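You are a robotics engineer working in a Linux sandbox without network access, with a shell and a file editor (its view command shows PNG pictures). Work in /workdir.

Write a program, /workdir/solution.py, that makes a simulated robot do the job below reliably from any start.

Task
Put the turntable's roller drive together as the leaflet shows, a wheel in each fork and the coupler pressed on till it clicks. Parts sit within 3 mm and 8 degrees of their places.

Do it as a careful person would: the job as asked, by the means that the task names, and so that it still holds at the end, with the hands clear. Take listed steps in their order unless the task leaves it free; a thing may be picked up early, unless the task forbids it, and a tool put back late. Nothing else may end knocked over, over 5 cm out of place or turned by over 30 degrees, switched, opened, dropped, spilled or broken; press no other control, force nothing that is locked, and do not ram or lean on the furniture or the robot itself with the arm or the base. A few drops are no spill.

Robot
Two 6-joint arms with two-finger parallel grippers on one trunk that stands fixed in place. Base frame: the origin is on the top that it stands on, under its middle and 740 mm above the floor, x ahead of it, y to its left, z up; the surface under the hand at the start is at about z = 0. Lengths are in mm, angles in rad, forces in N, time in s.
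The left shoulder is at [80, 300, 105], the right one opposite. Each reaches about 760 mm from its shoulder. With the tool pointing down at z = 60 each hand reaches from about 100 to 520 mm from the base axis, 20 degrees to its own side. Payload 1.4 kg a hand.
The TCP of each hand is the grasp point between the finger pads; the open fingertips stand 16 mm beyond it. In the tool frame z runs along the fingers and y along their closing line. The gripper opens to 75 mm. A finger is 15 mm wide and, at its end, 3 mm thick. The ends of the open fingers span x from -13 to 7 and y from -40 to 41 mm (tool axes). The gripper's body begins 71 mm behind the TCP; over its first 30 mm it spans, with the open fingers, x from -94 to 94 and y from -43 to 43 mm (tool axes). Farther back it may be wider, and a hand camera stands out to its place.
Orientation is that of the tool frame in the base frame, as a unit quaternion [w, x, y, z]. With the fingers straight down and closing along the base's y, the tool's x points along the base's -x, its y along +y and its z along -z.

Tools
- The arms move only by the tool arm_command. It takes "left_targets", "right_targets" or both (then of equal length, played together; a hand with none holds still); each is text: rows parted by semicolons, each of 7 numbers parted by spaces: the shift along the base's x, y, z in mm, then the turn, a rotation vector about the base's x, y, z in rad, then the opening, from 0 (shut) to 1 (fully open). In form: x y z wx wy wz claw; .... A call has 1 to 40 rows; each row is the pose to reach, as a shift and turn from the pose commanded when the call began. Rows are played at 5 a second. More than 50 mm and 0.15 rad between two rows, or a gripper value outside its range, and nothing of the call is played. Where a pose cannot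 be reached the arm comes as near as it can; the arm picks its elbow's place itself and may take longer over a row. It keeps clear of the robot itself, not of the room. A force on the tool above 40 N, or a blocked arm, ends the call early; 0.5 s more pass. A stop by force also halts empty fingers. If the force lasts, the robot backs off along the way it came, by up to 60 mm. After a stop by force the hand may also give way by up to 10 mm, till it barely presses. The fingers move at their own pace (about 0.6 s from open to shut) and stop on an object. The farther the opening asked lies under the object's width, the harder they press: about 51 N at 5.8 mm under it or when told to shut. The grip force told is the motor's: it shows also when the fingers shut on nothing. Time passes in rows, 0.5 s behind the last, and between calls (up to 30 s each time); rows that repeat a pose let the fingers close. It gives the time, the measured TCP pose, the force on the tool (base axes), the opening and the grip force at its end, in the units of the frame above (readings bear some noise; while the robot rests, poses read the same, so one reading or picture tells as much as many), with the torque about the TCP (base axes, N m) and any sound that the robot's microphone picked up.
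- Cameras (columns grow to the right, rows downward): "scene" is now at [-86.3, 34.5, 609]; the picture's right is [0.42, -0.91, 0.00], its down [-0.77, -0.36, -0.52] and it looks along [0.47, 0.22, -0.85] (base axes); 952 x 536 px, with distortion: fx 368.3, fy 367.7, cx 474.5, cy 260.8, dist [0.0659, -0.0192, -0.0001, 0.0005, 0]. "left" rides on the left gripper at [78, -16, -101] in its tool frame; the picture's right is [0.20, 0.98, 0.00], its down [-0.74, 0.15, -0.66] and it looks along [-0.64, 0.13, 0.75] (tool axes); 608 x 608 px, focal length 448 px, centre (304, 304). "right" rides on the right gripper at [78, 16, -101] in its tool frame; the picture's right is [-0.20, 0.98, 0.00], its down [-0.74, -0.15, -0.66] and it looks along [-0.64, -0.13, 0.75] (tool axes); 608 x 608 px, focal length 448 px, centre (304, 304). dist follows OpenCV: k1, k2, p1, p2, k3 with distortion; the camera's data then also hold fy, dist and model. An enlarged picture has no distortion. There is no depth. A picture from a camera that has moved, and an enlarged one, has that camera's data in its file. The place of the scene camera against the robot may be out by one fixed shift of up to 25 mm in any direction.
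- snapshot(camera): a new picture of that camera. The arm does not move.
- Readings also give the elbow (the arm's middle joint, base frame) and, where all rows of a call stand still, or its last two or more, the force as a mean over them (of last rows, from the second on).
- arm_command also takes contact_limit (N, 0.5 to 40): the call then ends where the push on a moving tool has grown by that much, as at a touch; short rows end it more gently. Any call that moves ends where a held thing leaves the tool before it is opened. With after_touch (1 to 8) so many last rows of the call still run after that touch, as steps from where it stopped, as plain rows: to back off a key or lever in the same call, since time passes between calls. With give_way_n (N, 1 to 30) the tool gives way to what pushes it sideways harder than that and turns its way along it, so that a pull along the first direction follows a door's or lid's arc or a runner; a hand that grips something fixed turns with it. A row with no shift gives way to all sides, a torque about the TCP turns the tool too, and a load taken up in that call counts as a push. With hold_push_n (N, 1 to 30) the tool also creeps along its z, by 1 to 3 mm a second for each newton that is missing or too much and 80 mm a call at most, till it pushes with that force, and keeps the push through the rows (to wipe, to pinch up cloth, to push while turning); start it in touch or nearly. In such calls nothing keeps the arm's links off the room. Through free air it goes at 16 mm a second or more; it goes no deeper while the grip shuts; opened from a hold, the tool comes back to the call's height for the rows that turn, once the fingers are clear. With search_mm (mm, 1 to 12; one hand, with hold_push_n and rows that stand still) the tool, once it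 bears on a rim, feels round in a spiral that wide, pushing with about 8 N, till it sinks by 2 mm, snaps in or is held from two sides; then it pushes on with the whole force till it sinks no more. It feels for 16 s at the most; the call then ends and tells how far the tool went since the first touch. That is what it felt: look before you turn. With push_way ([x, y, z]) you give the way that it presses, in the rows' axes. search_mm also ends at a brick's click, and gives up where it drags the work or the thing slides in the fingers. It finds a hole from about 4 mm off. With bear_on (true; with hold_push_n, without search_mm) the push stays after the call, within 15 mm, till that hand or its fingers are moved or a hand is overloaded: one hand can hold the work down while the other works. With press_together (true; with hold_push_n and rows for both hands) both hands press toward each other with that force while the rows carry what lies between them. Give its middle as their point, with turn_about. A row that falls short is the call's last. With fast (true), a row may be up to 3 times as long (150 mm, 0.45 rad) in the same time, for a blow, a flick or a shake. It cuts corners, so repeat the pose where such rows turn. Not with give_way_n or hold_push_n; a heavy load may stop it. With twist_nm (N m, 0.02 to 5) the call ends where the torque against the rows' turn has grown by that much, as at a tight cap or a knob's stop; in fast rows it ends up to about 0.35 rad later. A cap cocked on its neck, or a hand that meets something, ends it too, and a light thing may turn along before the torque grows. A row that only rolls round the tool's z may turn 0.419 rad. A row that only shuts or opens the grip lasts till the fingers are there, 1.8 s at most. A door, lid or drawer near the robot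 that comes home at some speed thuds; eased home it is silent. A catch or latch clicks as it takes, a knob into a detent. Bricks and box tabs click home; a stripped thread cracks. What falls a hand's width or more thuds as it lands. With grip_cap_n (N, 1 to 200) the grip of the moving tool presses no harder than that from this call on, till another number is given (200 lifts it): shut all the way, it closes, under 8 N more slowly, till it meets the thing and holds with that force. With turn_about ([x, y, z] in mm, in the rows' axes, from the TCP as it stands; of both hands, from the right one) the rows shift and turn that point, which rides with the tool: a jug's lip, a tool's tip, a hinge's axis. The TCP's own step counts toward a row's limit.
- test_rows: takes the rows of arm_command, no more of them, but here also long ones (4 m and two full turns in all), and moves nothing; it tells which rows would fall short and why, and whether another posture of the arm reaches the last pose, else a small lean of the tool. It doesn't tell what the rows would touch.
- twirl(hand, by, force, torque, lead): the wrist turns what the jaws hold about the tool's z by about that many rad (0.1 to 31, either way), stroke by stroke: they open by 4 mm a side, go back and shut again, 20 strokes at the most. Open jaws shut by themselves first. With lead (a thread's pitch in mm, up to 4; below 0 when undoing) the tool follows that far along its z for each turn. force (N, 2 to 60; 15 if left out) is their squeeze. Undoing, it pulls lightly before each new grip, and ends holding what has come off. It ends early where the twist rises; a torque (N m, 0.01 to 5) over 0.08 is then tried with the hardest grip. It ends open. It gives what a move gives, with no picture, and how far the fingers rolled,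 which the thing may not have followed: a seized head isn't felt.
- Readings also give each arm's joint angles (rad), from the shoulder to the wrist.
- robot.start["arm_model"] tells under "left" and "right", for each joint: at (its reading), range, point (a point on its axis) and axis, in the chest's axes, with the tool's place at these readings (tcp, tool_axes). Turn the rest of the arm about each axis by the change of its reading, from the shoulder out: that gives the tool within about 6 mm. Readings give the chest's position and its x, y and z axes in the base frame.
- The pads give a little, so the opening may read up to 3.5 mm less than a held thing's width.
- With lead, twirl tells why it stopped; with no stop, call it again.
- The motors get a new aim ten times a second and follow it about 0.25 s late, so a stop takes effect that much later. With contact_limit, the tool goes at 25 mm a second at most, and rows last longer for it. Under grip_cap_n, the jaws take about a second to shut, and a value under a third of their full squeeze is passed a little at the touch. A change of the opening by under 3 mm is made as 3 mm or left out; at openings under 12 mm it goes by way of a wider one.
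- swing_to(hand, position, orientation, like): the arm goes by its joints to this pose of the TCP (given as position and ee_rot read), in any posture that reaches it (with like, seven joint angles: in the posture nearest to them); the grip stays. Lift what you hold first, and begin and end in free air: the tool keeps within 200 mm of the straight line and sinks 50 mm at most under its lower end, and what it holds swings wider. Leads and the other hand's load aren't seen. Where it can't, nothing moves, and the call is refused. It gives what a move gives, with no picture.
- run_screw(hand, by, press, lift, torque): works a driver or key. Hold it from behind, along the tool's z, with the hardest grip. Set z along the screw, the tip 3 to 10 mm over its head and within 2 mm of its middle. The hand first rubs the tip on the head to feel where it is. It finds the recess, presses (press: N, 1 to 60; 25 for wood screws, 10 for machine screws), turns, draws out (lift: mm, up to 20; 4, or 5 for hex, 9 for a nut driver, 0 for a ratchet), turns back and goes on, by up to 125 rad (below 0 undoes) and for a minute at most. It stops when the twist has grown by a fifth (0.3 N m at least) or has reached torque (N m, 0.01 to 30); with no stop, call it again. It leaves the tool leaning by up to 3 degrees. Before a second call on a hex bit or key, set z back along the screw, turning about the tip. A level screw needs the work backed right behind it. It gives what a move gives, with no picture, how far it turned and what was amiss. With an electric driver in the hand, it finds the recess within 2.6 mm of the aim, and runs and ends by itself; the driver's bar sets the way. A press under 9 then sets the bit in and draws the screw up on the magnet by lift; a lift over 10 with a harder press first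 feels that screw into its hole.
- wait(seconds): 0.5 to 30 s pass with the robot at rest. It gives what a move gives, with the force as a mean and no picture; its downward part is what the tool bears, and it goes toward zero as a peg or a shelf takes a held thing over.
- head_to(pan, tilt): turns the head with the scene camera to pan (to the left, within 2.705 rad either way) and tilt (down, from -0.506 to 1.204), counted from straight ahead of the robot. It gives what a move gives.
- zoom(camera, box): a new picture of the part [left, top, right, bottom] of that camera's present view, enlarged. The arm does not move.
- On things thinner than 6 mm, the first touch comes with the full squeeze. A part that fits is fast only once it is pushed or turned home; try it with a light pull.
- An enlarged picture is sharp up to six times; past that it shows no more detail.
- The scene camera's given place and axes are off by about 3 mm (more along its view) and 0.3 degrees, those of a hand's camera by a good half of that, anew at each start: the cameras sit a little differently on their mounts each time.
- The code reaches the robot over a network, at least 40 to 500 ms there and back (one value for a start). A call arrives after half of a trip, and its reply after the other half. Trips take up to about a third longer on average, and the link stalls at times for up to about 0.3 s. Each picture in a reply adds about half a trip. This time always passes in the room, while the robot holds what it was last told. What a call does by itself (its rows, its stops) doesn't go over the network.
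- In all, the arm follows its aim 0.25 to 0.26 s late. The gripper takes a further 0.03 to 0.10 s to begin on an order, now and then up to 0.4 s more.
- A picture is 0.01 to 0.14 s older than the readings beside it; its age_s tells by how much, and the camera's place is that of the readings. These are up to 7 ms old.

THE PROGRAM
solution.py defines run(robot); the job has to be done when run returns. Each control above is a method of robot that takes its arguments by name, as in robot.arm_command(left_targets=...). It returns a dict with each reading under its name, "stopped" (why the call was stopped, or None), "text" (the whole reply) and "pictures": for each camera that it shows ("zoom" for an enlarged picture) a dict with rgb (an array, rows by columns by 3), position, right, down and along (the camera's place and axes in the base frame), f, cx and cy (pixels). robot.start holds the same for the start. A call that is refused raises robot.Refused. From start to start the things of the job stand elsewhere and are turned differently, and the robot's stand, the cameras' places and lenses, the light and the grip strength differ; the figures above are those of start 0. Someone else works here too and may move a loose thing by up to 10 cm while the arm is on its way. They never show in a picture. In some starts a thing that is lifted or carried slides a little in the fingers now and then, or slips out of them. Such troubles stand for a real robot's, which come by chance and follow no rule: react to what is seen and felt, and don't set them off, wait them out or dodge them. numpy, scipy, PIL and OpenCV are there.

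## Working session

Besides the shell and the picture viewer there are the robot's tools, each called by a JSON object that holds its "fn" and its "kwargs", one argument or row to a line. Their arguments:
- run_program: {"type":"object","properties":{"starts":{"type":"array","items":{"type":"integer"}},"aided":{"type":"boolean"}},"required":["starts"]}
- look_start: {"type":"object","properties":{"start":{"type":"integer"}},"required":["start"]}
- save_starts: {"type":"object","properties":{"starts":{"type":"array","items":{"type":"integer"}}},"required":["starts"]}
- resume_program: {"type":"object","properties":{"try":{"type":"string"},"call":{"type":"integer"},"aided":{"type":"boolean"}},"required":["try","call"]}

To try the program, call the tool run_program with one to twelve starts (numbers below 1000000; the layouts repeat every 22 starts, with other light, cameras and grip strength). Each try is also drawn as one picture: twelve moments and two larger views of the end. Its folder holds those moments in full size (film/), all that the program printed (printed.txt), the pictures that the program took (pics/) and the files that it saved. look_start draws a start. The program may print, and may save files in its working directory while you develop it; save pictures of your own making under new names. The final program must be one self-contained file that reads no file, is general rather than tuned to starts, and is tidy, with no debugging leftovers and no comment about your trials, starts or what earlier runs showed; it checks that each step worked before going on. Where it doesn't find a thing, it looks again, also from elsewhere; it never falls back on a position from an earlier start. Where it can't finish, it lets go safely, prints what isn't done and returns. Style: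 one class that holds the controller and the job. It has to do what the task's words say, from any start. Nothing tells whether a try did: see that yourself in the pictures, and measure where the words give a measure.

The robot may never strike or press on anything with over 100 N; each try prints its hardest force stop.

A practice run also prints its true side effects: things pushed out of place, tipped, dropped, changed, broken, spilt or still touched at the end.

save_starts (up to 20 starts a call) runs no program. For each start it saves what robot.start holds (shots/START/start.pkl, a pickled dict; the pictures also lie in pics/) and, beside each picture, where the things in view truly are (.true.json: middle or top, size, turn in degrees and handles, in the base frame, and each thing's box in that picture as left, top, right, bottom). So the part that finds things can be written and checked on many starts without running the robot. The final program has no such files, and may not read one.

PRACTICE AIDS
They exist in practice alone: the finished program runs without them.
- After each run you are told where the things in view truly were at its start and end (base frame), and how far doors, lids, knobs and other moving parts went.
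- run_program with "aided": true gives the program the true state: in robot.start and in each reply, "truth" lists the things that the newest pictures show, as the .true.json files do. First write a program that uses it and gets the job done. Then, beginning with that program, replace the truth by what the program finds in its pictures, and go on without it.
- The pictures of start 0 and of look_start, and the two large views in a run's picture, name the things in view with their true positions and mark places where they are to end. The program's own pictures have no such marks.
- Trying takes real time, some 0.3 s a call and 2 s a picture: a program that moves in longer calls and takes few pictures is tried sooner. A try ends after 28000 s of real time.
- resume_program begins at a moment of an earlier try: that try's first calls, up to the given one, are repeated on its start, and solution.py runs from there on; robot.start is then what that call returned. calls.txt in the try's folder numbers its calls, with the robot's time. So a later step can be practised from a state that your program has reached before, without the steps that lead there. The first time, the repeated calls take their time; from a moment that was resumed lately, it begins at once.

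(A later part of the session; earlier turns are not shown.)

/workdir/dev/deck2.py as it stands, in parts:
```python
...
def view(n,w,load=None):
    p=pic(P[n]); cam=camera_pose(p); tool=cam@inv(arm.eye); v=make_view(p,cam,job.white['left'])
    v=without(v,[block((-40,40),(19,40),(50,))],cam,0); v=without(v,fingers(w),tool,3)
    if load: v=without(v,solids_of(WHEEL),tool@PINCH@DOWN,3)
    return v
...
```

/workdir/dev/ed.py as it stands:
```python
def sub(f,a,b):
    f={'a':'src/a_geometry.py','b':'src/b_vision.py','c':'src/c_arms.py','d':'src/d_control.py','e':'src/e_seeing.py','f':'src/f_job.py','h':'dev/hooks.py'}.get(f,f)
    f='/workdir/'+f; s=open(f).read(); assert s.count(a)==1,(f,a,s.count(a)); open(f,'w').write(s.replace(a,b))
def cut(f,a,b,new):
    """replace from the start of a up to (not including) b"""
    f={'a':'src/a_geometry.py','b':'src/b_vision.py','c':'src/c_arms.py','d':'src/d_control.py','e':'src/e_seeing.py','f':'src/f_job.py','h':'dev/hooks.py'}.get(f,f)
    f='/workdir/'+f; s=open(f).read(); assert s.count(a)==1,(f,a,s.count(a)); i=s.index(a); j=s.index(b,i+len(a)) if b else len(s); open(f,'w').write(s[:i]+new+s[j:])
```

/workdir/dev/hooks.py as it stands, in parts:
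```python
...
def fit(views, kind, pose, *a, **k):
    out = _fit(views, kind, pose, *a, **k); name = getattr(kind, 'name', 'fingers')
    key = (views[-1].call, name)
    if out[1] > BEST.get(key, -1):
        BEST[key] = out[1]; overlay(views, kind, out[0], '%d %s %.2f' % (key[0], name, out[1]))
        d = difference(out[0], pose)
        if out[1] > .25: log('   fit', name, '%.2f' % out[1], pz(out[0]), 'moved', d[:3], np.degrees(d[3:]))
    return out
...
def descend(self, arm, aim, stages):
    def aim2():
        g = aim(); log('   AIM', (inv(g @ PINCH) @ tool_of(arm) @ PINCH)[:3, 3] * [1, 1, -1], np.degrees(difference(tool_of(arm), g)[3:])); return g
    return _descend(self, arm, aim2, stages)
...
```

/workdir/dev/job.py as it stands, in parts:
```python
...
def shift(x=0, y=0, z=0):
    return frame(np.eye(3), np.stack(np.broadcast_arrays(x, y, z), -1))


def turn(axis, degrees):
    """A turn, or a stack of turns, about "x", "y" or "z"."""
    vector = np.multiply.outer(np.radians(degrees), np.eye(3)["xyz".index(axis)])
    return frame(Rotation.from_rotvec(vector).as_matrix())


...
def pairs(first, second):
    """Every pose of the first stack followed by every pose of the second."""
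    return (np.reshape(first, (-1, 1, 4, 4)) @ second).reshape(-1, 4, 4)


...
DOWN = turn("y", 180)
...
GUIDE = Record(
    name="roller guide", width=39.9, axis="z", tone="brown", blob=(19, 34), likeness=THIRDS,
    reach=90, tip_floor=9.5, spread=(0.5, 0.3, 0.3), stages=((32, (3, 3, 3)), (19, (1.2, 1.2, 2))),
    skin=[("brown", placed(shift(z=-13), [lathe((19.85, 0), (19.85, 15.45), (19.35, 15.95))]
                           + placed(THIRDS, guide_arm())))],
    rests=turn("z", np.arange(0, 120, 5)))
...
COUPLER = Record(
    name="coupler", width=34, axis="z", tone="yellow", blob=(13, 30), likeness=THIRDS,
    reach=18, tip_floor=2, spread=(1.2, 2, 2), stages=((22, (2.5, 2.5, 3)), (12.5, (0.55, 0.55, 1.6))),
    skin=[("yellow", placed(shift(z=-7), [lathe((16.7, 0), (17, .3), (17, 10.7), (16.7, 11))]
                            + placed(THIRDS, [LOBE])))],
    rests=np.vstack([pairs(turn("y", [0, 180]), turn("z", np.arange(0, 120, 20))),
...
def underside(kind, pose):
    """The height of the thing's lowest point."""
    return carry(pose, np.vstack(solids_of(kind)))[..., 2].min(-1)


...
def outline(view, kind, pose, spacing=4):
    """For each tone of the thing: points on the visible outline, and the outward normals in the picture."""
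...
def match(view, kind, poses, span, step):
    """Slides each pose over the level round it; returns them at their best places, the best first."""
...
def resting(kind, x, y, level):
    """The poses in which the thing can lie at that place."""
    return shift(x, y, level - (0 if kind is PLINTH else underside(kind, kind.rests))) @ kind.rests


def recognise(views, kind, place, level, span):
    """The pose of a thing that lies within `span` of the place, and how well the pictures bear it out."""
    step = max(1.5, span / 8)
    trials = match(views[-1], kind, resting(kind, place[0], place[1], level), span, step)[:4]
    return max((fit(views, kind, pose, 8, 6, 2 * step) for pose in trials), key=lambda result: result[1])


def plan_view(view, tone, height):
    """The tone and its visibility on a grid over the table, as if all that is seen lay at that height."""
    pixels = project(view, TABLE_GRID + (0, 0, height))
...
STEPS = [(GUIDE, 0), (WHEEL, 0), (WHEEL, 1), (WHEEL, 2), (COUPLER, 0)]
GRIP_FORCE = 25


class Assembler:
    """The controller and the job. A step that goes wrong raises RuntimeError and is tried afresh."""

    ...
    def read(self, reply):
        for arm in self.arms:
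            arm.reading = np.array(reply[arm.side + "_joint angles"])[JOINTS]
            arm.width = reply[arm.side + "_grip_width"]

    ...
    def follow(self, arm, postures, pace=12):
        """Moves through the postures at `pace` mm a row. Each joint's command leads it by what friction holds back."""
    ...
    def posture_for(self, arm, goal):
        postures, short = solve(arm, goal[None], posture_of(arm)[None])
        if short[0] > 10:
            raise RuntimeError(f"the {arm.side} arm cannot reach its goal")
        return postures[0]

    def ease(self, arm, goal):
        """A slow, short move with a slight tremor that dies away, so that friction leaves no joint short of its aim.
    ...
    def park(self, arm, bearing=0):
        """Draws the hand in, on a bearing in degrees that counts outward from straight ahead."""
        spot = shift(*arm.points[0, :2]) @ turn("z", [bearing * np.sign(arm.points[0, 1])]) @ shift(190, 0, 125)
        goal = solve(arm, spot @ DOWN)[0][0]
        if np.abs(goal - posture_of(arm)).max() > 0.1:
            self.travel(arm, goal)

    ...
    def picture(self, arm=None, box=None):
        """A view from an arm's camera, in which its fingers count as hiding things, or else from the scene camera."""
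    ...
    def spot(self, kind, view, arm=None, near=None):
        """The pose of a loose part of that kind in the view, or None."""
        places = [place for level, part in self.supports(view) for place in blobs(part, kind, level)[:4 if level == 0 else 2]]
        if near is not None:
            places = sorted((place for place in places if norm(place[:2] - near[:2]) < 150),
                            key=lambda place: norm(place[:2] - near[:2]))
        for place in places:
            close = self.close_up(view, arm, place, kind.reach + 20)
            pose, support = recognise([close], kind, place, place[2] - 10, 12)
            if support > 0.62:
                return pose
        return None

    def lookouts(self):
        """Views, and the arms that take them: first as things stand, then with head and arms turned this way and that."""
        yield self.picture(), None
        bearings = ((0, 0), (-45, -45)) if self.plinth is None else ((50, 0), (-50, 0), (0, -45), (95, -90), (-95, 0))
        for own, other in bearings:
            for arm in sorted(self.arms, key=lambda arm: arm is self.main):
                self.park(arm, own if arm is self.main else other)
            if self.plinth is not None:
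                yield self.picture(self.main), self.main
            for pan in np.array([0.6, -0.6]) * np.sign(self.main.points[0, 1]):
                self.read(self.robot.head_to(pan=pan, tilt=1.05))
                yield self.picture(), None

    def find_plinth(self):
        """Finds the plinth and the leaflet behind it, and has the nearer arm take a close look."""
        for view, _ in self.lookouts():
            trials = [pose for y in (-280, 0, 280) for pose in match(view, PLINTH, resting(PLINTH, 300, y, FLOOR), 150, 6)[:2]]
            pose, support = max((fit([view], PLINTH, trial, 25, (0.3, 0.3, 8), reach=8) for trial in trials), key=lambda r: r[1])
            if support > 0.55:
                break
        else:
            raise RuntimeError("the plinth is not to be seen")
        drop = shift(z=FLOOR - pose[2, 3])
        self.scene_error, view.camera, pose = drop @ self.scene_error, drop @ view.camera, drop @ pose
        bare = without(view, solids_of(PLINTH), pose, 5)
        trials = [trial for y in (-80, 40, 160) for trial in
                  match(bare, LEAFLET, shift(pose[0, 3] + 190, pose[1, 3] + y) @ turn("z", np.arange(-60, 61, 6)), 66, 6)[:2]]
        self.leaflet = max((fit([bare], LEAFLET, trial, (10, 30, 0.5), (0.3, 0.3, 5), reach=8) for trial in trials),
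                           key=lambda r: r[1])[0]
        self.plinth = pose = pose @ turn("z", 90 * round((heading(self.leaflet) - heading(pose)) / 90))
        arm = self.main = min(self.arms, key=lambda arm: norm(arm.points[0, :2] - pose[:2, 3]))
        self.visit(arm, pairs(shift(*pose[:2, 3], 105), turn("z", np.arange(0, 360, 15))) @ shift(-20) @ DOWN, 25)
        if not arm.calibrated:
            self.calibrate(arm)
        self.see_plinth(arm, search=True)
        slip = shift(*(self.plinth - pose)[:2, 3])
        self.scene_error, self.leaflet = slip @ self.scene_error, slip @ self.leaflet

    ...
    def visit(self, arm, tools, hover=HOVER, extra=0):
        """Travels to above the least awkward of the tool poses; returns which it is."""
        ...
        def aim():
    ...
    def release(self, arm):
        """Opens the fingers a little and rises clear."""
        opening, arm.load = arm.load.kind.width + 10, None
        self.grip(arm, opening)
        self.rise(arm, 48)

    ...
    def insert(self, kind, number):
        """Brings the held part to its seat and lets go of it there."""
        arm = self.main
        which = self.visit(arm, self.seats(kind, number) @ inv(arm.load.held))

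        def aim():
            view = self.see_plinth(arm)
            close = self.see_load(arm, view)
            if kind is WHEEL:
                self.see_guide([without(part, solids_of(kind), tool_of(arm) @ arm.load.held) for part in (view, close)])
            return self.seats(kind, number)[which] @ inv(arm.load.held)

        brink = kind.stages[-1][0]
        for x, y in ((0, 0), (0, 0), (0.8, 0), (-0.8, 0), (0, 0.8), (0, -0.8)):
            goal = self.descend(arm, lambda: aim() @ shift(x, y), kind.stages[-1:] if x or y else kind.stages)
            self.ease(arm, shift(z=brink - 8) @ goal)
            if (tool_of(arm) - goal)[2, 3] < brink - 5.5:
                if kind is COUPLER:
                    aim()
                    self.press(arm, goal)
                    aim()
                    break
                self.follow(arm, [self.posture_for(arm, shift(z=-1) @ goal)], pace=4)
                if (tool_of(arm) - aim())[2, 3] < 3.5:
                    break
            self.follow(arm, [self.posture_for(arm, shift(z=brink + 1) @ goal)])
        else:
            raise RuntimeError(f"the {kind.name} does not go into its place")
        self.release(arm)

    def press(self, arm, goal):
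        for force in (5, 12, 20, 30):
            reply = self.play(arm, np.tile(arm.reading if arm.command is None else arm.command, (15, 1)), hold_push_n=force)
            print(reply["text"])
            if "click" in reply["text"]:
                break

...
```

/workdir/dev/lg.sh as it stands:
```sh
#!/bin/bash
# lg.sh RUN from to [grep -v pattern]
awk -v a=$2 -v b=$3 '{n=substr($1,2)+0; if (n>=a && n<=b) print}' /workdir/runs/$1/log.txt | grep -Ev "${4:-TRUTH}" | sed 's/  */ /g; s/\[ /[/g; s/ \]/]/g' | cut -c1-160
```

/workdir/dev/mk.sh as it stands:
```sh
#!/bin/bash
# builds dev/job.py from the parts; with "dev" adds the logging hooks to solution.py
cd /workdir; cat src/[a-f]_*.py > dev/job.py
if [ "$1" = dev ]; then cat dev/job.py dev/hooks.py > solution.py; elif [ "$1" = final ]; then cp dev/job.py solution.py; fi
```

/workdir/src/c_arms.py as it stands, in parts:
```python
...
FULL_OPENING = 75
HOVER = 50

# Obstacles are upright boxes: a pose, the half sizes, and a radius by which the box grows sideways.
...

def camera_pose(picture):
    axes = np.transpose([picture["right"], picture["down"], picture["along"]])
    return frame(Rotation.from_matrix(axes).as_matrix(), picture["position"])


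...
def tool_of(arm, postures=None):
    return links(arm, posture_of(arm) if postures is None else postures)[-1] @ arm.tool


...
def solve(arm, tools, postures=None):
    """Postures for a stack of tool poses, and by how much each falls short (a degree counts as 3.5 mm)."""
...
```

View /workdir/dev/a.png

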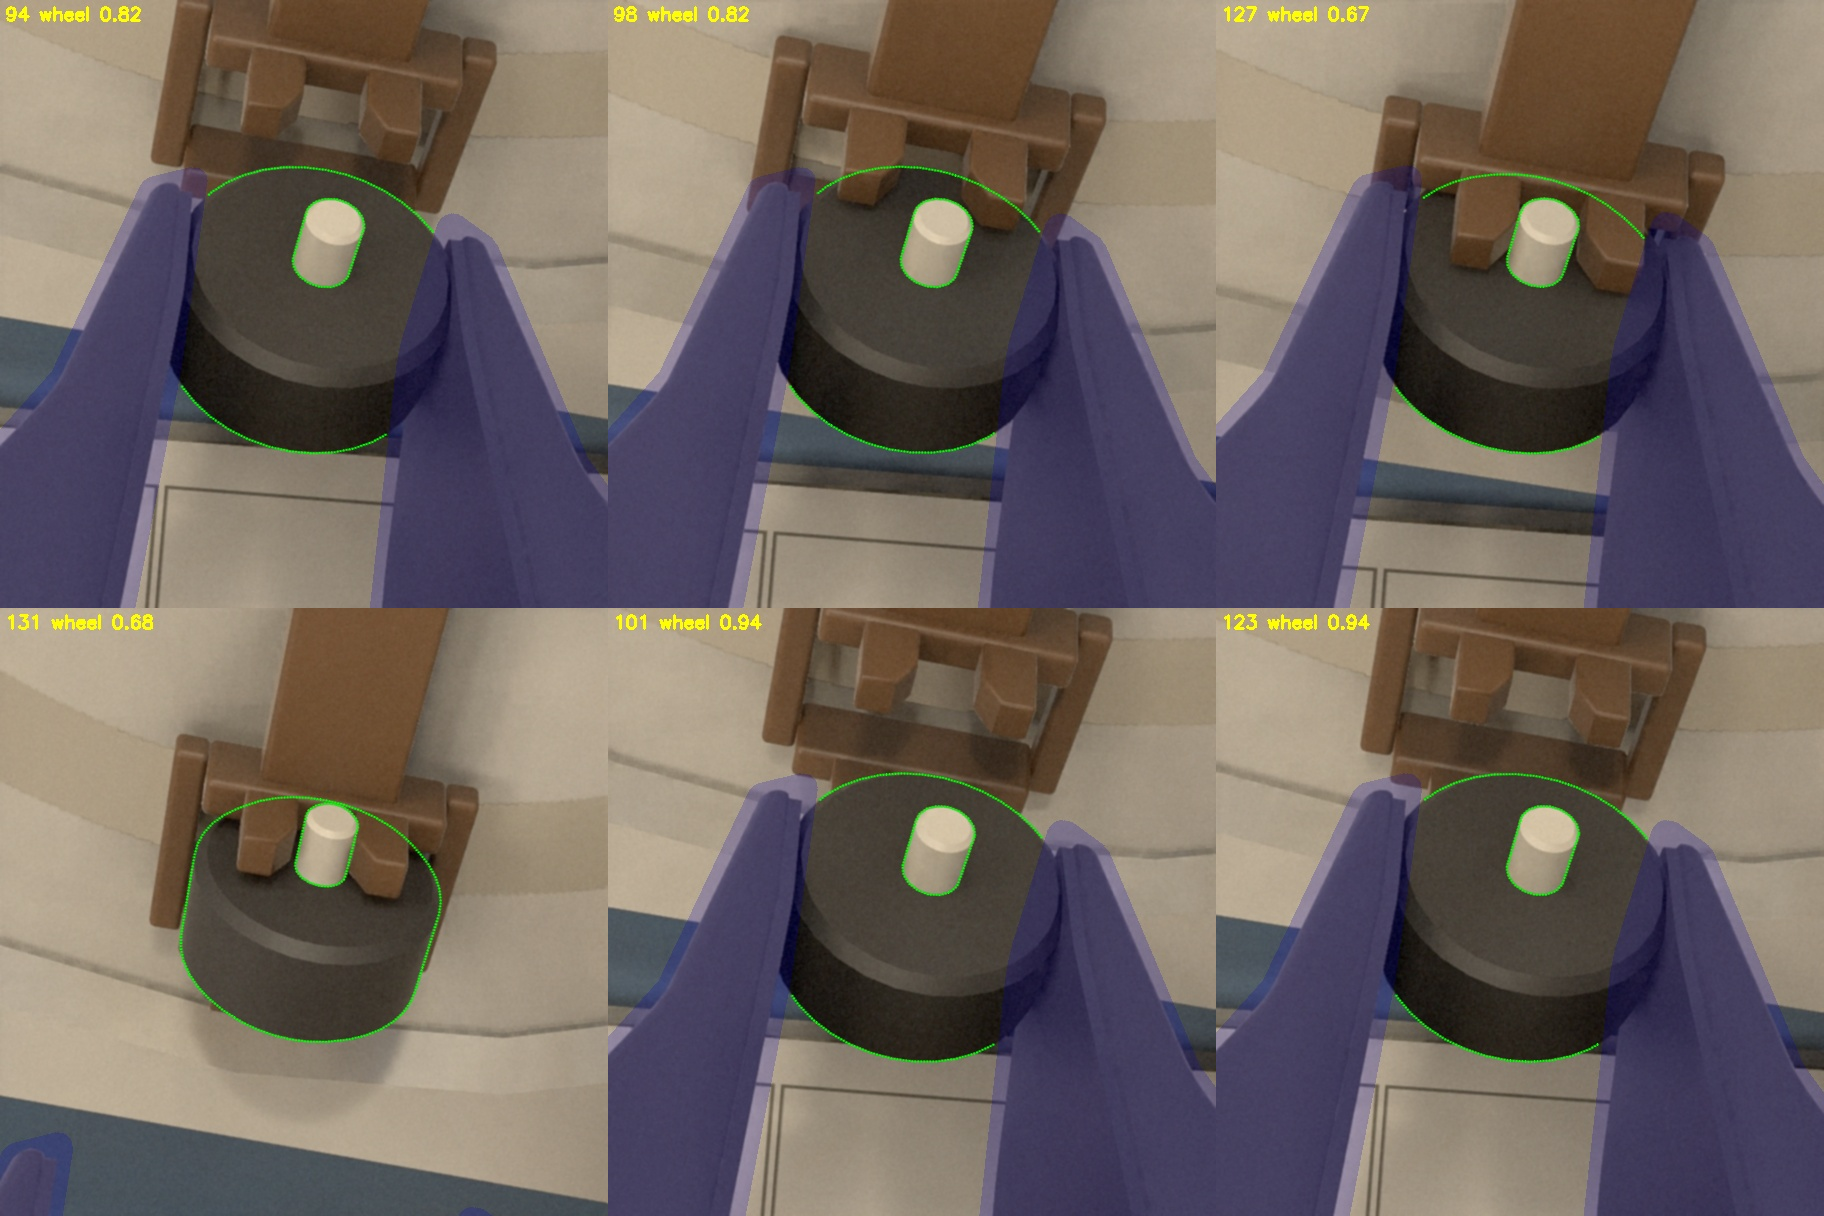

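```bash
cd /workdir; cat dev/ed.py; PYTHONPATH=dev python - <<'E'
from ed import *
sub('b','''    step = max(1.5, span / 8)
    trials = match(views[-1], kind, resting(kind, place[0], place[1], level), span, step)[:4]
    return max((fit(views, kind, pose, 8, 6, 2 * step) for pose in trials), key=lambda result: result[1])
''','''    step = max(1.5, span / 8)
    trials = match(view, kind, resting(kind, place[0], place[1], level), span, step)[:4]
    pose, support = max((fit([view], kind, pose, 8, 6, 2 * step) for pose in trials), key=lambda result: result[1])
    wide = Record(**{**vars(view), "middle": view.middle + 300, "hidden": np.pad(view.hidden * 0, 300)})
    shown, whole = (sum(len(points) for _, points, _ in outline(part, kind, pose)) for part in (view, wide))
    return pose, support * min(1, shown / (0.55 * whole + 1)) * (abs(underside(kind, pose) - level) < 45)
''')
sub('b','def recognise(views, kind','def recognise(view, kind')
sub('e','''            pose, support = recognise([close], kind, place, place[2] - 10, 12)
            if support > 0.62:
                return pose
''','''            pose, support = recognise(close, kind, place, place[2] - 10, 12)
            taken = [self.plinth @ seat for (name, _), seat in self.seated.items() if name == kind.name]
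            if support > 0.62 and all(norm((pose - seat)[:2, 3]) > 24 for seat in taken):
                return pose
''')
cut('e','    def lookouts(self):','    def find_plinth(self):','''    def scene_views(self):
        for pan in np.array([0.6, -0.6]) * np.sign(self.main.points[0, 1]):
            self.read(self.robot.head_to(pan=pan, tilt=1.05))
            yield self.picture(), None

    def lookouts(self):
        """Views, and the arms that take them: first as things stand, then with head and hand sent this way and that."""
        yield self.picture(), None
        arm, other = sorted(self.arms, key=lambda arm: arm is not self.main)
        for bearing, radius, aside in LOOKOUTS:
            self.park(other, aside)
            if self.plinth is None:
                self.park(arm, min(bearing, 0))
            else:
                self.look_at(arm, station(arm, bearing, radius)[:2, 3])
                yield self.picture(arm), arm
            yield from self.scene_views()

    def look_at(self, arm, place):
        """Brings the hand to where its camera looks down on a place."""
        self.visit(arm, pairs(shift(*place, 105), turn("z", np.arange(0, 360, 15))) @ shift(-20) @ DOWN, 25)

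''')
sub('e','''        self.visit(arm, pairs(shift(*pose[:2, 3], 105), turn("z", np.arange(0, 360, 15))) @ shift(-20) @ DOWN, 25)
''','''        self.look_at(arm, pose[:2, 3])
''')
sub('d','''        """Draws the hand in, on a bearing in degrees that counts outward from straight ahead."""
        spot = shift(*arm.points[0, :2]) @ turn("z", [bearing * np.sign(arm.points[0, 1])]) @ shift(190, 0, 125)
        goal = solve(arm, spot @ DOWN)[0][0]
''','''        """Draws the hand in, on that bearing."""
        goal = solve(arm, shift(z=[125]) @ station(arm, bearing, 190) @ DOWN)[0][0]
''')
sub('c','''def camera_pose(picture):''','''def station(arm, bearing, radius):
    """A place on the table, seen from the shoulder; the bearing counts in degrees outward from straight ahead."""
    return shift(*arm.points[0, :2]) @ turn("z", bearing * np.sign(arm.points[0, 1])) @ shift(radius)


def camera_pose(picture):''')
sub('c','''GRIP_FORCE = 25
''' if 'GRIP_FORCE = 25' in open('/workdir/src/c_arms.py').read() else 'HOVER = 50\n','''HOVER = 50
''') 
sub('d','''GRIP_FORCE = 25
''','''GRIP_FORCE = 25

# Where to look for a missing part: the working hand's bearing and radius, and the bearing of the other hand.
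LOOKOUTS = ((50, 220, 0), (65, 130, 0), (-50, 200, 0), (0, 220, -45), (-95, 170, 0), (105, 200, -90))
''')
cut('f','''        brink = kind.stages[-1][0]
''','''    def press(self''','''        brink = kind.stages[-1][0]
        for x, y in ((0, 0), (0, 0), (0.8, 0), (-0.8, 0), (0, 0.8), (0, -0.8)):
            goal = self.descend(arm, lambda: aim() @ shift(x, y), kind.stages[-1:] if x or y else kind.stages)
            self.ease(arm, shift(z=brink - 8) @ goal)
            if kind is COUPLER:
                aim()
                self.press(arm, goal)
                aim()
                break
            if (tool_of(arm) - goal)[2, 3] < brink - 5.5:
                self.ease(arm, goal)
                if (tool_of(arm) - goal)[2, 3] < 3.5:
                    break
            self.follow(arm, [self.posture_for(arm, shift(z=brink + 1) @ goal)])
        else:
            raise RuntimeError(f"the {kind.name} does not go into its place")
        self.release(arm)

''')
sub('f','''            print(reply["text"])
''','''            print(force, tool_of(arm)[:3, 3] - goal[:3, 3], reply["text"])
''')
E
cat >> dev/hooks.py <<'E'
STEPS[:] = [(GUIDE, 0), (COUPLER, 0)]  #TMP
E
dev/mk.sh dev; python -c "import solution"; rm -rf log.txt ov; grep -n "HOVER = 50" src/*
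```

```text
def sub(f,a,b):
    f={'a':'src/a_geometry.py','b':'src/b_vision.py','c':'src/c_arms.py','d':'src/d_control.py','e':'src/e_seeing.py','f':'src/f_job.py','h':'dev/hooks.py'}.get(f,f)
    f='/workdir/'+f; s=open(f).read(); assert s.count(a)==1,(f,a,s.count(a)); open(f,'w').write(s.replace(a,b))
def cut(f,a,b,new):
    """replace from the start of a up to (not including) b"""
    f={'a':'src/a_geometry.py','b':'src/b_vision.py','c':'src/c_arms.py','d':'src/d_control.py','e':'src/e_seeing.py','f':'src/f_job.py','h':'dev/hooks.py'}.get(f,f)
    f='/workdir/'+f; s=open(f).read(); assert s.count(a)==1,(f,a,s.count(a)); i=s.index(a); j=s.index(b,i+len(a)) if b else len(s); open(f,'w').write(s[:i]+new+s[j:])
src/c_arms.py:7:HOVER = 50
```

{"fn": "run_program", "kwargs": {
  "starts": [1,3],
  "aided": true
}}

```text
start 1: the program ran to its end; ended at 357 s after 216 calls; force stops 0; side effects: none; picture: runs/016_start1/film.png
truly, at the start (base frame, mm): turntable plinth middle [323.0, 360.0, 30.0], turned -80.0 degrees; roller guide middle [353.0, 619.0, 8.0], turned 25.0 degrees; turntable wheel middle [308.0, 21.0, 11.0], turned 44.0 degrees; turntable wheel middle [206.0, 163.0, 11.0], turned -41.0 degrees; drive coupler middle [394.0, 78.0, 9.0], turned 179.0 degrees; wheel rest middle [232.0, 15.0, 4.0], turned -90.0 degrees
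truly, at the end (base frame, mm): turntable plinth middle [323.0, 360.0, 30.0], turned -80.0 degrees; turntable wheel middle [308.0, 21.0, 11.0], turned 44.0 degrees; turntable wheel middle [206.0, 163.0, 11.0], turned -41.0 degrees; drive coupler middle [394.0, 78.0, 9.0], turned 179.0 degrees
the roller guide is no longer where it was seen
no loose roller guide is to be seen
dev stop

start 3: the program ran to its end; ended at 130 s after 94 calls; force stops 0; side effects: none; picture: runs/016_start3/film.png
truly, at the start (base frame, mm): turntable plinth middle [315.0, 259.0, 30.0], turned -98.0 degrees; roller guide middle [247.0, 548.0, 8.0], turned 101.0 degrees; turntable wheel middle [88.0, 36.0, 11.0], turned 41.0 degrees; turntable wheel middle [373.0, -129.0, 11.0], turned -4.0 degrees; turntable wheel middle [255.0, 60.0, 11.0], turned -4.0 degrees; drive coupler middle [285.0, -46.0, 9.0], turned -101.0 degrees; leaflet middle [588.0, 300.0, 133.0], turned -90.0 degrees; wheel rest middle [232.0, -85.0, 4.0], turned -90.0 degrees
truly, at the end (base frame, mm): turntable plinth middle [315.0, 259.0, 30.0], turned -98.0 degrees; roller guide middle [309.0, 274.0, 42.0], turned 22.0 degrees; turntable wheel middle [88.0, 36.0, 11.0], turned 41.0 degrees; turntable wheel middle [373.0, -129.0, 11.0], turned -4.0 degrees; turntable wheel middle [255.0, 60.0, 11.0], turned -4.0 degrees; drive coupler middle [315.0, 259.0, 60.0], turned -96.0 degrees; wheel rest middle [232.0, -85.0, 4.0], turned -90.0 degrees; leaflet middle [588.0, 300.0, 133.0], turned -90.0 degrees
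right_position: [248.0, -304.5, 124.4]
right_ee_rot: [-0.002, 0.007, 1.0, -0.001]
right_wrist_force: [0.6, 0.2, -0.1]
right_mean force: [0.44, 0.15, 0.04]
right_ft_torque: [0.02, -0.02, -0.03]
right_grip_width: 75.0
right_gripper_force: 0.0
right_joint angles: [-0.021, -0.148, 0.0, 1.965, 1.33, 1.573, -0.007]
right_elbow: [40.9, -300.1, 366.0]
left joints allow a turn about the tool's z of: [1.222, -2.967]
chest position: [-0.1, -0.0, 105.0]
chest axes: [[1.0, 0.0, 0.0001], [0.0, 1.0, 0.0001], [-0.0001, -0.0001, 1.0]]
head pan, tilt: [0.335, 1.054]
20 [ 0.64 -0.58 -2.45] time_s: 115.2
left_position: [314.1, 255.6, 63.9]
left_ee_rot: [0.019, 0.473, 0.881, -0.01]
left_wrist_force: [0.7, -0.7, 19.7]
left_mean force: [1.06, -1.17, 16.54]
left_ft_torque: [-0.11, 0.29, -0.02]
left_grip_width: 33.0
left_gripper_force: 22.4
left_joint angles: [0.267, 0.066, 0.0, 1.995, 1.047, 1.543, -0.717]
left_elbow: [96.1, 290.1, 368.1]
right_position: [247.9, -304.5, 124.4]
right_ee_rot: [-0.002, 0.007, 1.0, -0.001]
right_wrist_force: [0.6, 0.1, 0.5]
right_mean force: [0.42, 0.1, -0.17]
right_ft_torque: [0.01, 0.02, -0.03]
right_grip_width: 75.0
right_gripper_force: 0.0
right_joint angles: [-0.021, -0.148, 0.0, 1.965, 1.33, 1.573, -0.007]
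right_elbow: [40.9, -300.1, 366.0]
left joints allow a turn about the tool's z of: [1.222, -2.967]
chest position: [-0.1, -0.0, 105.0]
chest axes: [[1.0, 0.0, 0.0002], [0.0, 1.0, 0.0002], [-0.0002, -0.0002, 1.0]]
head pan, tilt: [0.335, 1.054]
heard: snap
30 [-1.39 -0.22 -4.57] time_s: 119.6
left_position: [312.3, 255.8, 62.1]
left_ee_rot: [0.025, 0.474, 0.88, -0.007]
left_wrist_force: [1.4, -1.1, 29.2]
left_mean force: [1.61, -0.62, 23.41]
left_ft_torque: [-0.36, 0.91, -0.02]
left_grip_width: 33.2
left_gripper_force: 22.6
left_joint angles: [0.269, 0.051, 0.0, 2.019, 1.028, 1.545, -0.717]
left_elbow: [91.9, 291.1, 369.1]
right_position: [247.9, -304.6, 124.4]
right_ee_rot: [-0.003, 0.007, 1.0, -0.001]
right_wrist_force: [-1.0, -0.2, -0.1]
right_mean force: [0.42, 0.1, -0.07]
right_ft_torque: [0.01, -0.01, -0.02]
right_grip_width: 75.0
right_gripper_force: 0.0
right_joint angles: [-0.021, -0.148, 0.0, 1.965, 1.33, 1.573, -0.007]
right_elbow: [40.9, -300.1, 366.0]
left joints allow a turn about the tool's z of: [1.222, -2.967]
chest position: [-0.1, -0.0, 105.0]
chest axes: [[1.0, 0.0, 0.0003], [0.0, 1.0, 0.0002], [-0.0003, -0.0002, 1.0]]
head pan, tilt: [0.335, 1.054]
coupler 0 support 0.6824817518248175 [-0.34  0.36  0.77 -1.01 -0.41  1.12]
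```

```bash
cd /workdir; grep -E "^[0-9]+ \[|heard|left_pos|left_mean|^[a-zA-Z ]*:? [a-z]+ [a-z]+ [a-z]+" runs/016_start3/printed.txt | grep -v "joints allow"; dev/lg.sh 016_start3 60 300 'plan|bias'; echo; dev/lg.sh 016_start1 9 50 'plan|bias'
```

```text
5 [ 1.1  -1.25  1.62] time_s: 106.4
left_position: [314.4, 255.2, 68.1]
left_mean force: [0.62, 0.16, 5.3]
12 [ 0.66 -0.45  0.52] time_s: 110.8
left_position: [314.4, 255.4, 67.3]
left_mean force: [0.88, -0.49, 10.95]
20 [ 0.64 -0.58 -2.45] time_s: 115.2
left_position: [314.1, 255.6, 63.9]
left_mean force: [1.06, -1.17, 16.54]
heard: snap
30 [-1.39 -0.22 -4.57] time_s: 119.6
left_position: [312.3, 255.8, 62.1]
left_mean force: [1.61, -0.62, 23.41]
[60 78s] fit coupler 0.77 [290.24 -41.78 45.99] h22.4 t[-0.38 1.53] moved [-0.11 0.44 0.4] [0.82 -0.05 0.76]
[60 78s] held [0.3 0.13 11.38] [0.55 -1.46 -80.6] skew 1.4
[60 78s] insert coupler 0
[61 84s] follow l [316.86 264.57 106.19] err [-1.87 -1.26 -0.95] dq [6. -1. 6. 0. -0. 3.] F [0.3, 0.6, 0.4] w 33.0
[61 84s] descend left 
[62 84s] TRUTH pli[315, 259, 30]-98/0 gui[310, 274, 42]22/0 whe[88, 36, 11]41/0 whe[373, -129, 11]-4/0 whe[255, 60, 11]-4/0 cou[316, 257, 108]-98/2
[62 84s] fit plinth 0.89 [315.49 266.78 34.83] h-4.8 t[0.01 -0.2] moved [-3.42 1.06 0.58] [0.22 -0.09 -0.04]
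[63 84s] fit coupler 0.70 [316.77 264.18 106.14] h24.0 t[1.29 0.01] moved [-0.13 0.31 0.57] [0.09 0.88 -0.88]
[63 84s] held [0.64 0.18 10.82] [0.7 -0.51 -79.72] skew 0.8
[63 84s] AIM [-1.58 0.31 49.07] [-0.07 1.25 -0.98]
[64 85s] follow l [316.16 265.49 78.63] err [0.93 -0.26 0.23] dq [1. 8. -9. 6. 1. -3.] F [2.0, 0.0, 0.5] w 33.0
[65 85s] TRUTH pli[315, 259, 30]-98/0 gui[310, 274, 42]22/0 whe[88, 36, 11]41/0 whe[373, -129, 11]-4/0 whe[255, 60, 11]-4/0 cou[314, 258, 81]-97/1
[65 85s] fit plinth 0.91 [317.12 266.38 34.35] h-5.0 t[-0.31 -0.03] moved [1.83 0.39 0.26] [-0.02 -0.34 0.07]
[66 85s] fit coupler 0.80 [315.56 265.52 78.79] h25.2 t[0.14 -0.32] moved [0.04 -0.13 -0.18] [0.18 -0.35 0.47]
[66 85s] held [0.51 0.15 11.] [0.42 -0.83 -80.2] skew 0.9
[66 85s] AIM [0.02 -1.01 21.79] [0.3 0.25 0.21]
[67 87s] follow l [316.6 265.3 68.56] err [0.52 -0.93 -0.44] dq [1. 3. -2. -1. -3. -2.] F [-1.2, -0.4, -0.2] w 33.0
[68 90s] ease l err [-0.26 -0.41 -0.58] dq [0. 2. -0. 0. -3. -3.] trim [1. -2. -0. -1. -1. -0.] F [0.7, -0.6, 0.0]
[69 90s] TRUTH pli[315, 259, 30]-98/0 gui[310, 274, 42]22/0 whe[88, 36, 11]41/0 whe[373, -129, 11]-4/0 whe[255, 60, 11]-4/0 cou[315, 259, 72]-98/1
[69 90s] fit plinth 0.91 [315.7 265.11 33.51] h-5.2 t[0.05 0.07] moved [-0.54 -1.21 -0.5] [-0.1 0.15 -0.12]
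[70 90s] fit coupler 0.73 [316.09 266. 69.43] h24.5 t[0.26 0.16] moved [-0.03 0.08 0.12] [-0.08 0.23 -0.26]
[70 90s] held [0.6 0.16 10.87] [0.56 -0.61 -79.94] skew 0.8
[70 90s] AIM [0.68 0.66 12.53] [-0.12 0.27 -0.33]
[71 93s] ease l err [-0.68 -0.05 -0.68] dq [3. 1. 2. -4. 2. 2.] trim [1. -3. -0. -1. 0. 1.] F [-1.1, -0.2, -0.1]
[72 93s] TRUTH pli[315, 259, 30]-98/0 gui[310, 274, 42]22/0 whe[88, 36, 11]41/0 whe[373, -129, 11]-4/0 whe[255, 60, 11]-4/0 cou[315, 257, 71]-97/1
[72 93s] fit plinth 0.90 [315.77 265.77 34.11] h-5.2 t[0.03 0.04] moved [-0.09 0.59 0.22] [0.01 0.04 0.02]
[73 93s] fit coupler 0.79 [316.24 264.64 68.6] h24.9 t[-0.22 -0.1] moved [-0.01 -0.02 -0.03] [0.03 -0.11 0.13]
[73 93s] held [0.58 0.14 10.9] [0.5 -0.72 -80.06] skew 0.8
[73 93s] AIM [-1.05 -0.37 11.58] [0.12 -0.24 0.06]
[74 97s] ease l err [0.86 -0.3 -0.05] dq [-2. 2. -1. 5. -1. -3.] trim [-0. -3. -1. 1. -1. 0.] F [-1.5, 0.6, -1.2]
[75 97s] TRUTH pli[315, 259, 30]-98/0 gui[310, 274, 42]22/0 whe[88, 36, 11]41/0 whe[373, -129, 11]-4/0 whe[255, 60, 11]-4/0 cou[315, 259, 72]-98/1
[75 97s] fit plinth 0.90 [314.7 266.04 33.64] h-5.2 t[0.28 0.01] moved [-1.12 0.21 -0.4] [0.01 0.26 -0.]
[76 97s] fit coupler 0.75 [315.75 266.28 69.85] h24.8 t[0.18 -0.01] moved [0.02 0.01 -0.] [0.01 0.02 -0.01]
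[76 97s] held [0.58 0.16 10.91] [0.49 -0.7 -80.05] skew 0.8
[76 97s] AIM [0.32 0.37 12.86] [0.02 0.08 -0.06]
[77 102s] ease l err [-0.44 0.48 0.91] dq [-0. -5. 0. -2. 0. -0.] trim [1. -4. -0. -2. -0. 1.] F [-0.9, -0.4, -0.5]
[78 102s] TRUTH pli[315, 259, 30]-98/0 gui[310, 274, 42]22/0 whe[88, 36, 11]41/0 whe[373, -129, 11]-4/0 whe[255, 60, 11]-4/0 cou[315, 259, 65]-98/1
[78 102s] fit plinth 0.92 [316.03 265.75 34.11] h-5.1 t[-0.06 0.05] moved [0.57 -0.18 0.12] [-0.03 -0.16 0.12]
[79 102s] fit coupler 0.67 [315.83 266.21 62.66] h24.1 t[0.22 0.44] moved [-0.17 0.24 0.37] [-0.36 0.44 -0.68]
[79 102s] held [0.88 0.16 10.55] [0.99 -0.35 -79.37] skew 1.0
[79 102s] press left 
[84 115s] REPLY arm_command None ['heard: snap']
[87 120s] TRUTH pli[315, 259, 30]-98/0 gui[310, 274, 42]22/1 whe[88, 36, 11]41/0 whe[373, -129, 11]-4/0 whe[255, 60, 11]-4/0 cou[315, 259, 60]-96/0
[87 120s] fit plinth 0.91 [314.28 265.46 30.79] h-5.2 t[0.28 0.01] moved [-1.58 -0.44 -3.22] [0.01 0.3 -0.18]
[88 120s] fit coupler 0.53 [312.11 270.88 63.97] h27.2 t[-2.23 -1.18] moved [-4.31 4.6 8.65] [1.36 0.32 4.2]
[88 120s] fit coupler 0.59 [311.85 270.89 64.18] h30.5 t[-3.22 -4.52] moved [-2.41 1.6 5.85] [-11.38 -13.02 6.18]
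[88 120s] held [7.1 -0.71 1.54] [-4.38 0.23 -86.82] skew 4.0
[88 120s] release left
[89 121s] REPLY swing_to None ['heard: pop']
[90 122s] grip left 44 -> 43.9 0.1
[91 124s] REPLY arm_command None ['heard: snap']
[91 124s] follow l [319.97 268.09 107.82] err [-0.6 0.68 1.52] dq [-1. -3. -3. 6. 1. -2.] F [-1.2, -0.6, -0.4] w 44.1
[92 124s] TRUTH pli[315, 259, 30]-98/0 gui[309, 274, 42]22/0 whe[88, 36, 11]41/0 whe[373, -129, 11]-4/0 whe[255, 60, 11]-4/0 cou[315, 259, 60]-96/0
[92 124s] fit plinth 0.92 [318.85 265.46 37.51] h-5.9 t[-0.6 0.2] moved [2.44 -0.3 4.18] [-0.17 -0.48 -0.06]
[93 124s] fit coupler 0.68 [316.58 266.53 58.4] h-94.6 t[1.04 0.37] moved [0.4 0.3 0.77] [-0.31 1.05 1.12]
[93 124s] SEATED coupler 0 True
[93 124s] park left
[94 130s] follow l [249.63 299.52 114.96] err [0.23 -0.48 1.46] dq [2. -4. -3. 2. -1. -1.] F [1.4, -0.3, 0.0] w 44.1
[94 130s] END real 149 s, cpu 13

[9 18s] TRUTH pli[323, 360, 30]-80/0 gui[353, 619, 8]25/0 whe[308, 21, 11]44/0 whe[206, 163, 11]-41/0 cou[394, 78, 9]179/0
[9 18s] fit plinth 1.00 [324.98 354.55 33.37] h8.1 t[-0.07 1.56] moved [1.25 0.78 -0.63] [-1.55 0.11 -2.06]
[9 18s] fit plinth 1.00 [324.98 354.55 33.37] h8.1 t[-0.07 1.55] moved [-1.24 0.78 4.37] [-1.54 0.12 -2.05]
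[9 18s] fetch roller guide 
[9 18s] find roller guide
[10 18s] TRUTH pli[323, 360, 30]-80/0 gui[353, 619, 8]25/0 whe[308, 21, 11]44/0 whe[206, 163, 11]-41/0 cou[394, 78, 9]179/0
[14 18s] park right 0
[15 29s] follow l [186.57 452.58 119.64] err [-0.25 -1.45 1.14] dq [2. -4. -1. 6. -1. 2.] F [2.2, 0.7, 0.7] w 75.0
[16 29s] TRUTH pli[323, 360, 30]-80/0 gui[353, 619, 8]25/0 whe[308, 21, 11]44/0 whe[206, 163, 11]-41/0 cou[394, 78, 9]179/0
[17 29s] fit roller guide 0.89 [365.22 600.15 15.64] h112.9 t[0.28 -0.31] moved [-0.28 -3.35 2.64] [0.32 0.27 2.86]
[17 29s] pick left roller guide 
[18 33s] grip left 53.9 -> 54.1 0.1
[19 39s] follow l [370.02 605.36 67.14] err [-0.92 -0.22 3.61] dq [-1. -5. -6. 9. 0. -2.] F [-3.7, -3.8, -1.2] w 54.1
[20 39s] TRUTH pli[323, 360, 30]-80/0 gui[353, 619, 8]25/0 whe[308, 21, 11]44/0 whe[206, 163, 11]-41/0 cou[394, 78, 9]179/0
[21 39s] fit roller guide 0.82 [358.92 608.25 15.88] h112.5 t[0.03 -0.39] moved [-2.08 -4.25 2.88] [0.39 0.04 -2.46]
[21 39s] fit roller guide 0.83 [358.92 608.24 15.92] h-7.5 t[0.06 -0.36] moved [-9.58 -7.26 2.92] [0.36 0.08 -7.47]
[21 39s] descend left 
[22 39s] fit roller guide 0.82 [360.05 609.27 13.13] h-7.3 t[-0. -0.28] moved [-0.1 0.03 -0.03] [0.04 -0.07 0.02]
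[22 39s] AIM [-8.08 -8.18 50.23] [0.67 -0.5 0.28]
[23 44s] follow l [360.27 608.69 33.71] err [0.52 -0.27 -2.4] dq [-0. 2. 7. -8. -3. -0.] F [2.5, 2.0, 1.5] w 54.1
[24 44s] !! TROUBLE in descend the roller guide is no longer where it was seen
[24 44s] let_go
[25 46s] follow l [372.47 617.39 73.54] err [1.31 -2.02 1.54] dq [6. -5. 3. 0. 2. 1.] F [1.5, 1.3, -0.1] w 54.1
[25 46s] fetch roller guide 
[25 46s] find roller guide
[26 46s] TRUTH pli[323, 360, 30]-80/0 gui[416, 684, 8]33/0 whe[308, 21, 11]44/0 whe[206, 163, 11]-41/0 cou[394, 78, 9]179/0
[30 46s] park right 0
[31 57s] follow l [186.88 453.11 117.86] err [0.06 -0.93 -0.64] dq [3. -9. 9. -7. 1. 7.] F [1.3, -0.1, 1.3] w 54.1
[32 57s] TRUTH pli[323, 360, 30]-80/0 gui[416, 684, 8]33/0 whe[308, 21, 11]44/0 whe[206, 163, 11]-41/0 cou[394, 78, 9]179/0
[36 62s] TRUTH pli[323, 360, 30]-80/0 gui[416, 684, 8]33/0 whe[308, 21, 11]44/0 whe[206, 163, 11]-41/0 cou[394, 78, 9]179/0
[42 69s] TRUTH pli[323, 360, 30]-80/0 gui[416, 684, 8]33/0 whe[308, 21, 11]44/0 whe[206, 163, 11]-41/0 cou[394, 78, 9]179/0
[45 69s] park right 0
[46 75s] follow l [105.28 400.7 117.84] err [0.69 0.63 -0.66] dq [6. -7. 5. -8. 3. 7.] F [1.8, 0.3, 0.3] w 54.1
[47 75s] TRUTH pli[323, 360, 30]-80/0 gui[416, 684, 8]33/0 whe[308, 21, 11]44/0 whe[123, 394, 11]-124/0 whe[206, 163, 11]-41/0 cou[394, 78, 9]179/0
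[49 78s] TRUTH pli[323, 360, 30]-80/0 gui[416, 684, 8]33/0 whe[308, 21, 11]44/0 whe[123, 394, 11]-124/0 whe[206, 163, 11]-41/0 cou[394, 78, 9]179/0
```

```bash
cd /workdir; cat > solution.py <<'E'
import numpy as np
def run(robot):
    def go(dz, claw=0.0, n=2, **k):
        r = robot.arm_command(left_targets="; ".join(f"0 0 {dz*(i+1)/n} 0 0 0 {claw}" for i in range(n)), **k)
        t = robot.snapshot(camera='left').get('truth')
        t = t['things'] if isinstance(t, dict) else t
        c = [x for x in t if 'coupler' in x['name']]
        heard = [l for l in r['text'].split('\n') if 'heard' in l]
        print(dz, r['left_position'], r['left_wrist_force'], r['left_grip_width'], r['left_gripper_force'], heard, r['stopped'], c and (c[0]['centre'], c[0]['tilt']))
        return heard, r
    go(0, grip_cap_n=45)
    total = 0
    for i in range(16):
        h, r = go(-2); total += 2
        if h or r['left_wrist_force'][2] > 30: break
    print('keys', [k for k in r if k != 'text'])
    for i in range(total // 2 + 12):
        h, r = go(2)
        if h and i > total // 2: break
    for i in range(10):
        h, r = go(-2)
        if h: break
E
```

```text
(no output)
```

{"fn": "resume_program", "kwargs": {
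  "try": "016_start3",
  "call": 79,
  "aided": true
}}

```text
start 3: the program ran to its end; ended at 162 s after 102 calls; force stops 0; side effects: tt coupler is still touched; picture: runs/017_start3/film.png
truly, at the start (base frame, mm): turntable plinth middle [315.0, 259.0, 30.0], turned -98.0 degrees; roller guide middle [247.0, 548.0, 8.0], turned 101.0 degrees; turntable wheel middle [88.0, 36.0, 11.0], turned 41.0 degrees; turntable wheel middle [373.0, -129.0, 11.0], turned -4.0 degrees; turntable wheel middle [255.0, 60.0, 11.0], turned -4.0 degrees; drive coupler middle [285.0, -46.0, 9.0], turned -101.0 degrees; leaflet middle [588.0, 300.0, 133.0], turned -90.0 degrees; wheel rest middle [232.0, -85.0, 4.0], turned -90.0 degrees
truly, at the end (base frame, mm): turntable plinth middle [315.0, 252.0, 30.0], turned -96.0 degrees; roller guide middle [309.0, 267.0, 42.0], turned 23.0 degrees; turntable wheel middle [88.0, 36.0, 11.0], turned 41.0 degrees; turntable wheel middle [373.0, -129.0, 11.0], turned -4.0 degrees; turntable wheel middle [255.0, 60.0, 11.0], turned -4.0 degrees; drive coupler middle [315.0, 252.0, 60.0], turned -94.0 degrees; wheel rest middle [232.0, -85.0, 4.0], turned -90.0 degrees; leaflet middle [588.0, 300.0, 133.0], turned -90.0 degrees
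0.0], 1)
2 [314.4, 256.0, 66.7] [-0.7, 0.1, 5.3] 32.8 48.4 [] None ([315.0, 259.0, 60.0], 1)
2 [314.5, 256.5, 66.8] [-1.0, 0.4, 1.9] 32.8 48.0 [] None ([315.0, 259.0, 60.0], 1)
2 [314.3, 256.1, 66.9] [-1.6, -0.3, 2.3] 32.8 48.8 [] None ([315.0, 259.0, 60.0], 0)
2 [314.3, 256.1, 67.1] [-1.2, 0.5, 1.3] 32.8 47.9 [] None ([315.0, 259.0, 60.0], 0)
2 [314.0, 256.2, 67.1] [0.6, 0.8, -1.6] 32.8 48.9 [] None ([315.0, 259.0, 60.0], 0)
2 [313.6, 256.7, 67.6] [-0.9, -0.5, -5.1] 32.8 49.0 [] None ([315.0, 259.0, 60.0], 0)
2 [313.5, 256.2, 67.6] [-1.4, 1.7, -4.1] 32.8 48.5 [] None ([315.0, 259.0, 60.0], 0)
2 [313.5, 256.7, 67.8] [-2.1, 1.1, -5.6] 32.8 48.4 [] None ([315.0, 259.0, 60.0], 0)
2 [313.4, 256.7, 67.9] [-2.2, 0.8, -8.4] 32.8 48.0 [] None ([315.0, 259.0, 60.0], 0)
2 [313.4, 256.2, 68.0] [-2.7, 1.7, -8.8] 32.8 47.8 [] None ([315.0, 259.0, 60.0], 0)
2 [313.4, 256.0, 68.0] [-3.9, 1.2, -9.9] 32.8 47.8 [] None ([315.0, 259.0, 60.0], 0)
2 [313.5, 256.2, 68.1] [-2.6, 2.0, -11.6] 32.8 48.6 [] None ([315.0, 259.0, 60.0], 0)
2 [313.5, 255.9, 68.2] [-2.7, 0.8, -11.5] 32.5 48.0 [] None ([315.0, 259.0, 60.0], 0)
2 [313.6, 255.5, 68.5] [-2.0, 1.4, -13.7] 32.5 48.6 [] None ([316.0, 259.0, 60.0], 0)
2 [314.1, 255.9, 68.7] [-1.7, 0.8, -15.1] 32.5 47.8 [] None ([316.0, 258.0, 60.0], 0)
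2 [314.2, 255.4, 69.6] [-1.6, 1.0, -14.9] 32.5 47.9 [] None ([316.0, 257.0, 61.0], 1)
2 [314.6, 253.6, 70.9] [-2.7, 0.6, -15.4] 32.5 48.2 [] None ([316.0, 256.0, 62.0], 1)
2 [314.5, 252.0, 72.7] [-1.6, 0.2, -14.5] 32.5 48.1 [] None ([316.0, 254.0, 64.0], 2)
2 [314.2, 252.0, 74.0] [-2.1, 0.1, -15.7] 32.5 47.9 [] None ([316.0, 254.0, 65.0], 2)
-2 [314.2, 252.0, 74.0] [-1.5, 0.9, -15.0] 32.5 47.9 [] None ([316.0, 254.0, 65.0], 2)
-2 [314.3, 252.0, 73.8] [-0.4, -0.3, -14.9] 32.5 47.5 [] None ([316.0, 254.0, 65.0], 2)
-2 [314.4, 252.5, 73.7] [-1.0, -1.6, -13.3] 32.5 47.6 [] None ([316.0, 254.0, 65.0], 2)
-2 [314.4, 252.0, 73.5] [-0.2, -2.1, -13.0] 32.5 47.7 [] None ([316.0, 254.0, 65.0], 2)
-2 [314.2, 251.5, 72.6] [-0.2, -1.1, -12.2] 32.5 47.7 [] None ([316.0, 254.0, 64.0], 2)
-2 [313.8, 251.9, 71.7] [-0.7, -0.8, -10.8] 32.5 48.1 [] None ([315.0, 254.0, 63.0], 2)
-2 [313.4, 251.4, 70.6] [0.0, -1.6, -9.3] 32.5 47.8 [] None ([315.0, 253.0, 61.0], 1)
-2 [313.4, 251.2, 69.3] [0.3, -1.6, -9.3] 32.5 48.3 [] None ([315.0, 252.0, 60.0], 0)
-2 [313.5, 250.8, 68.8] [0.4, -2.2, -5.1] 32.5 48.0 [] None ([315.0, 252.0, 60.0], 0)
-2 [313.7, 250.8, 68.8] [0.4, -1.8, -3.3] 32.5 48.1 [] None ([315.0, 252.0, 60.0], 0)
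```

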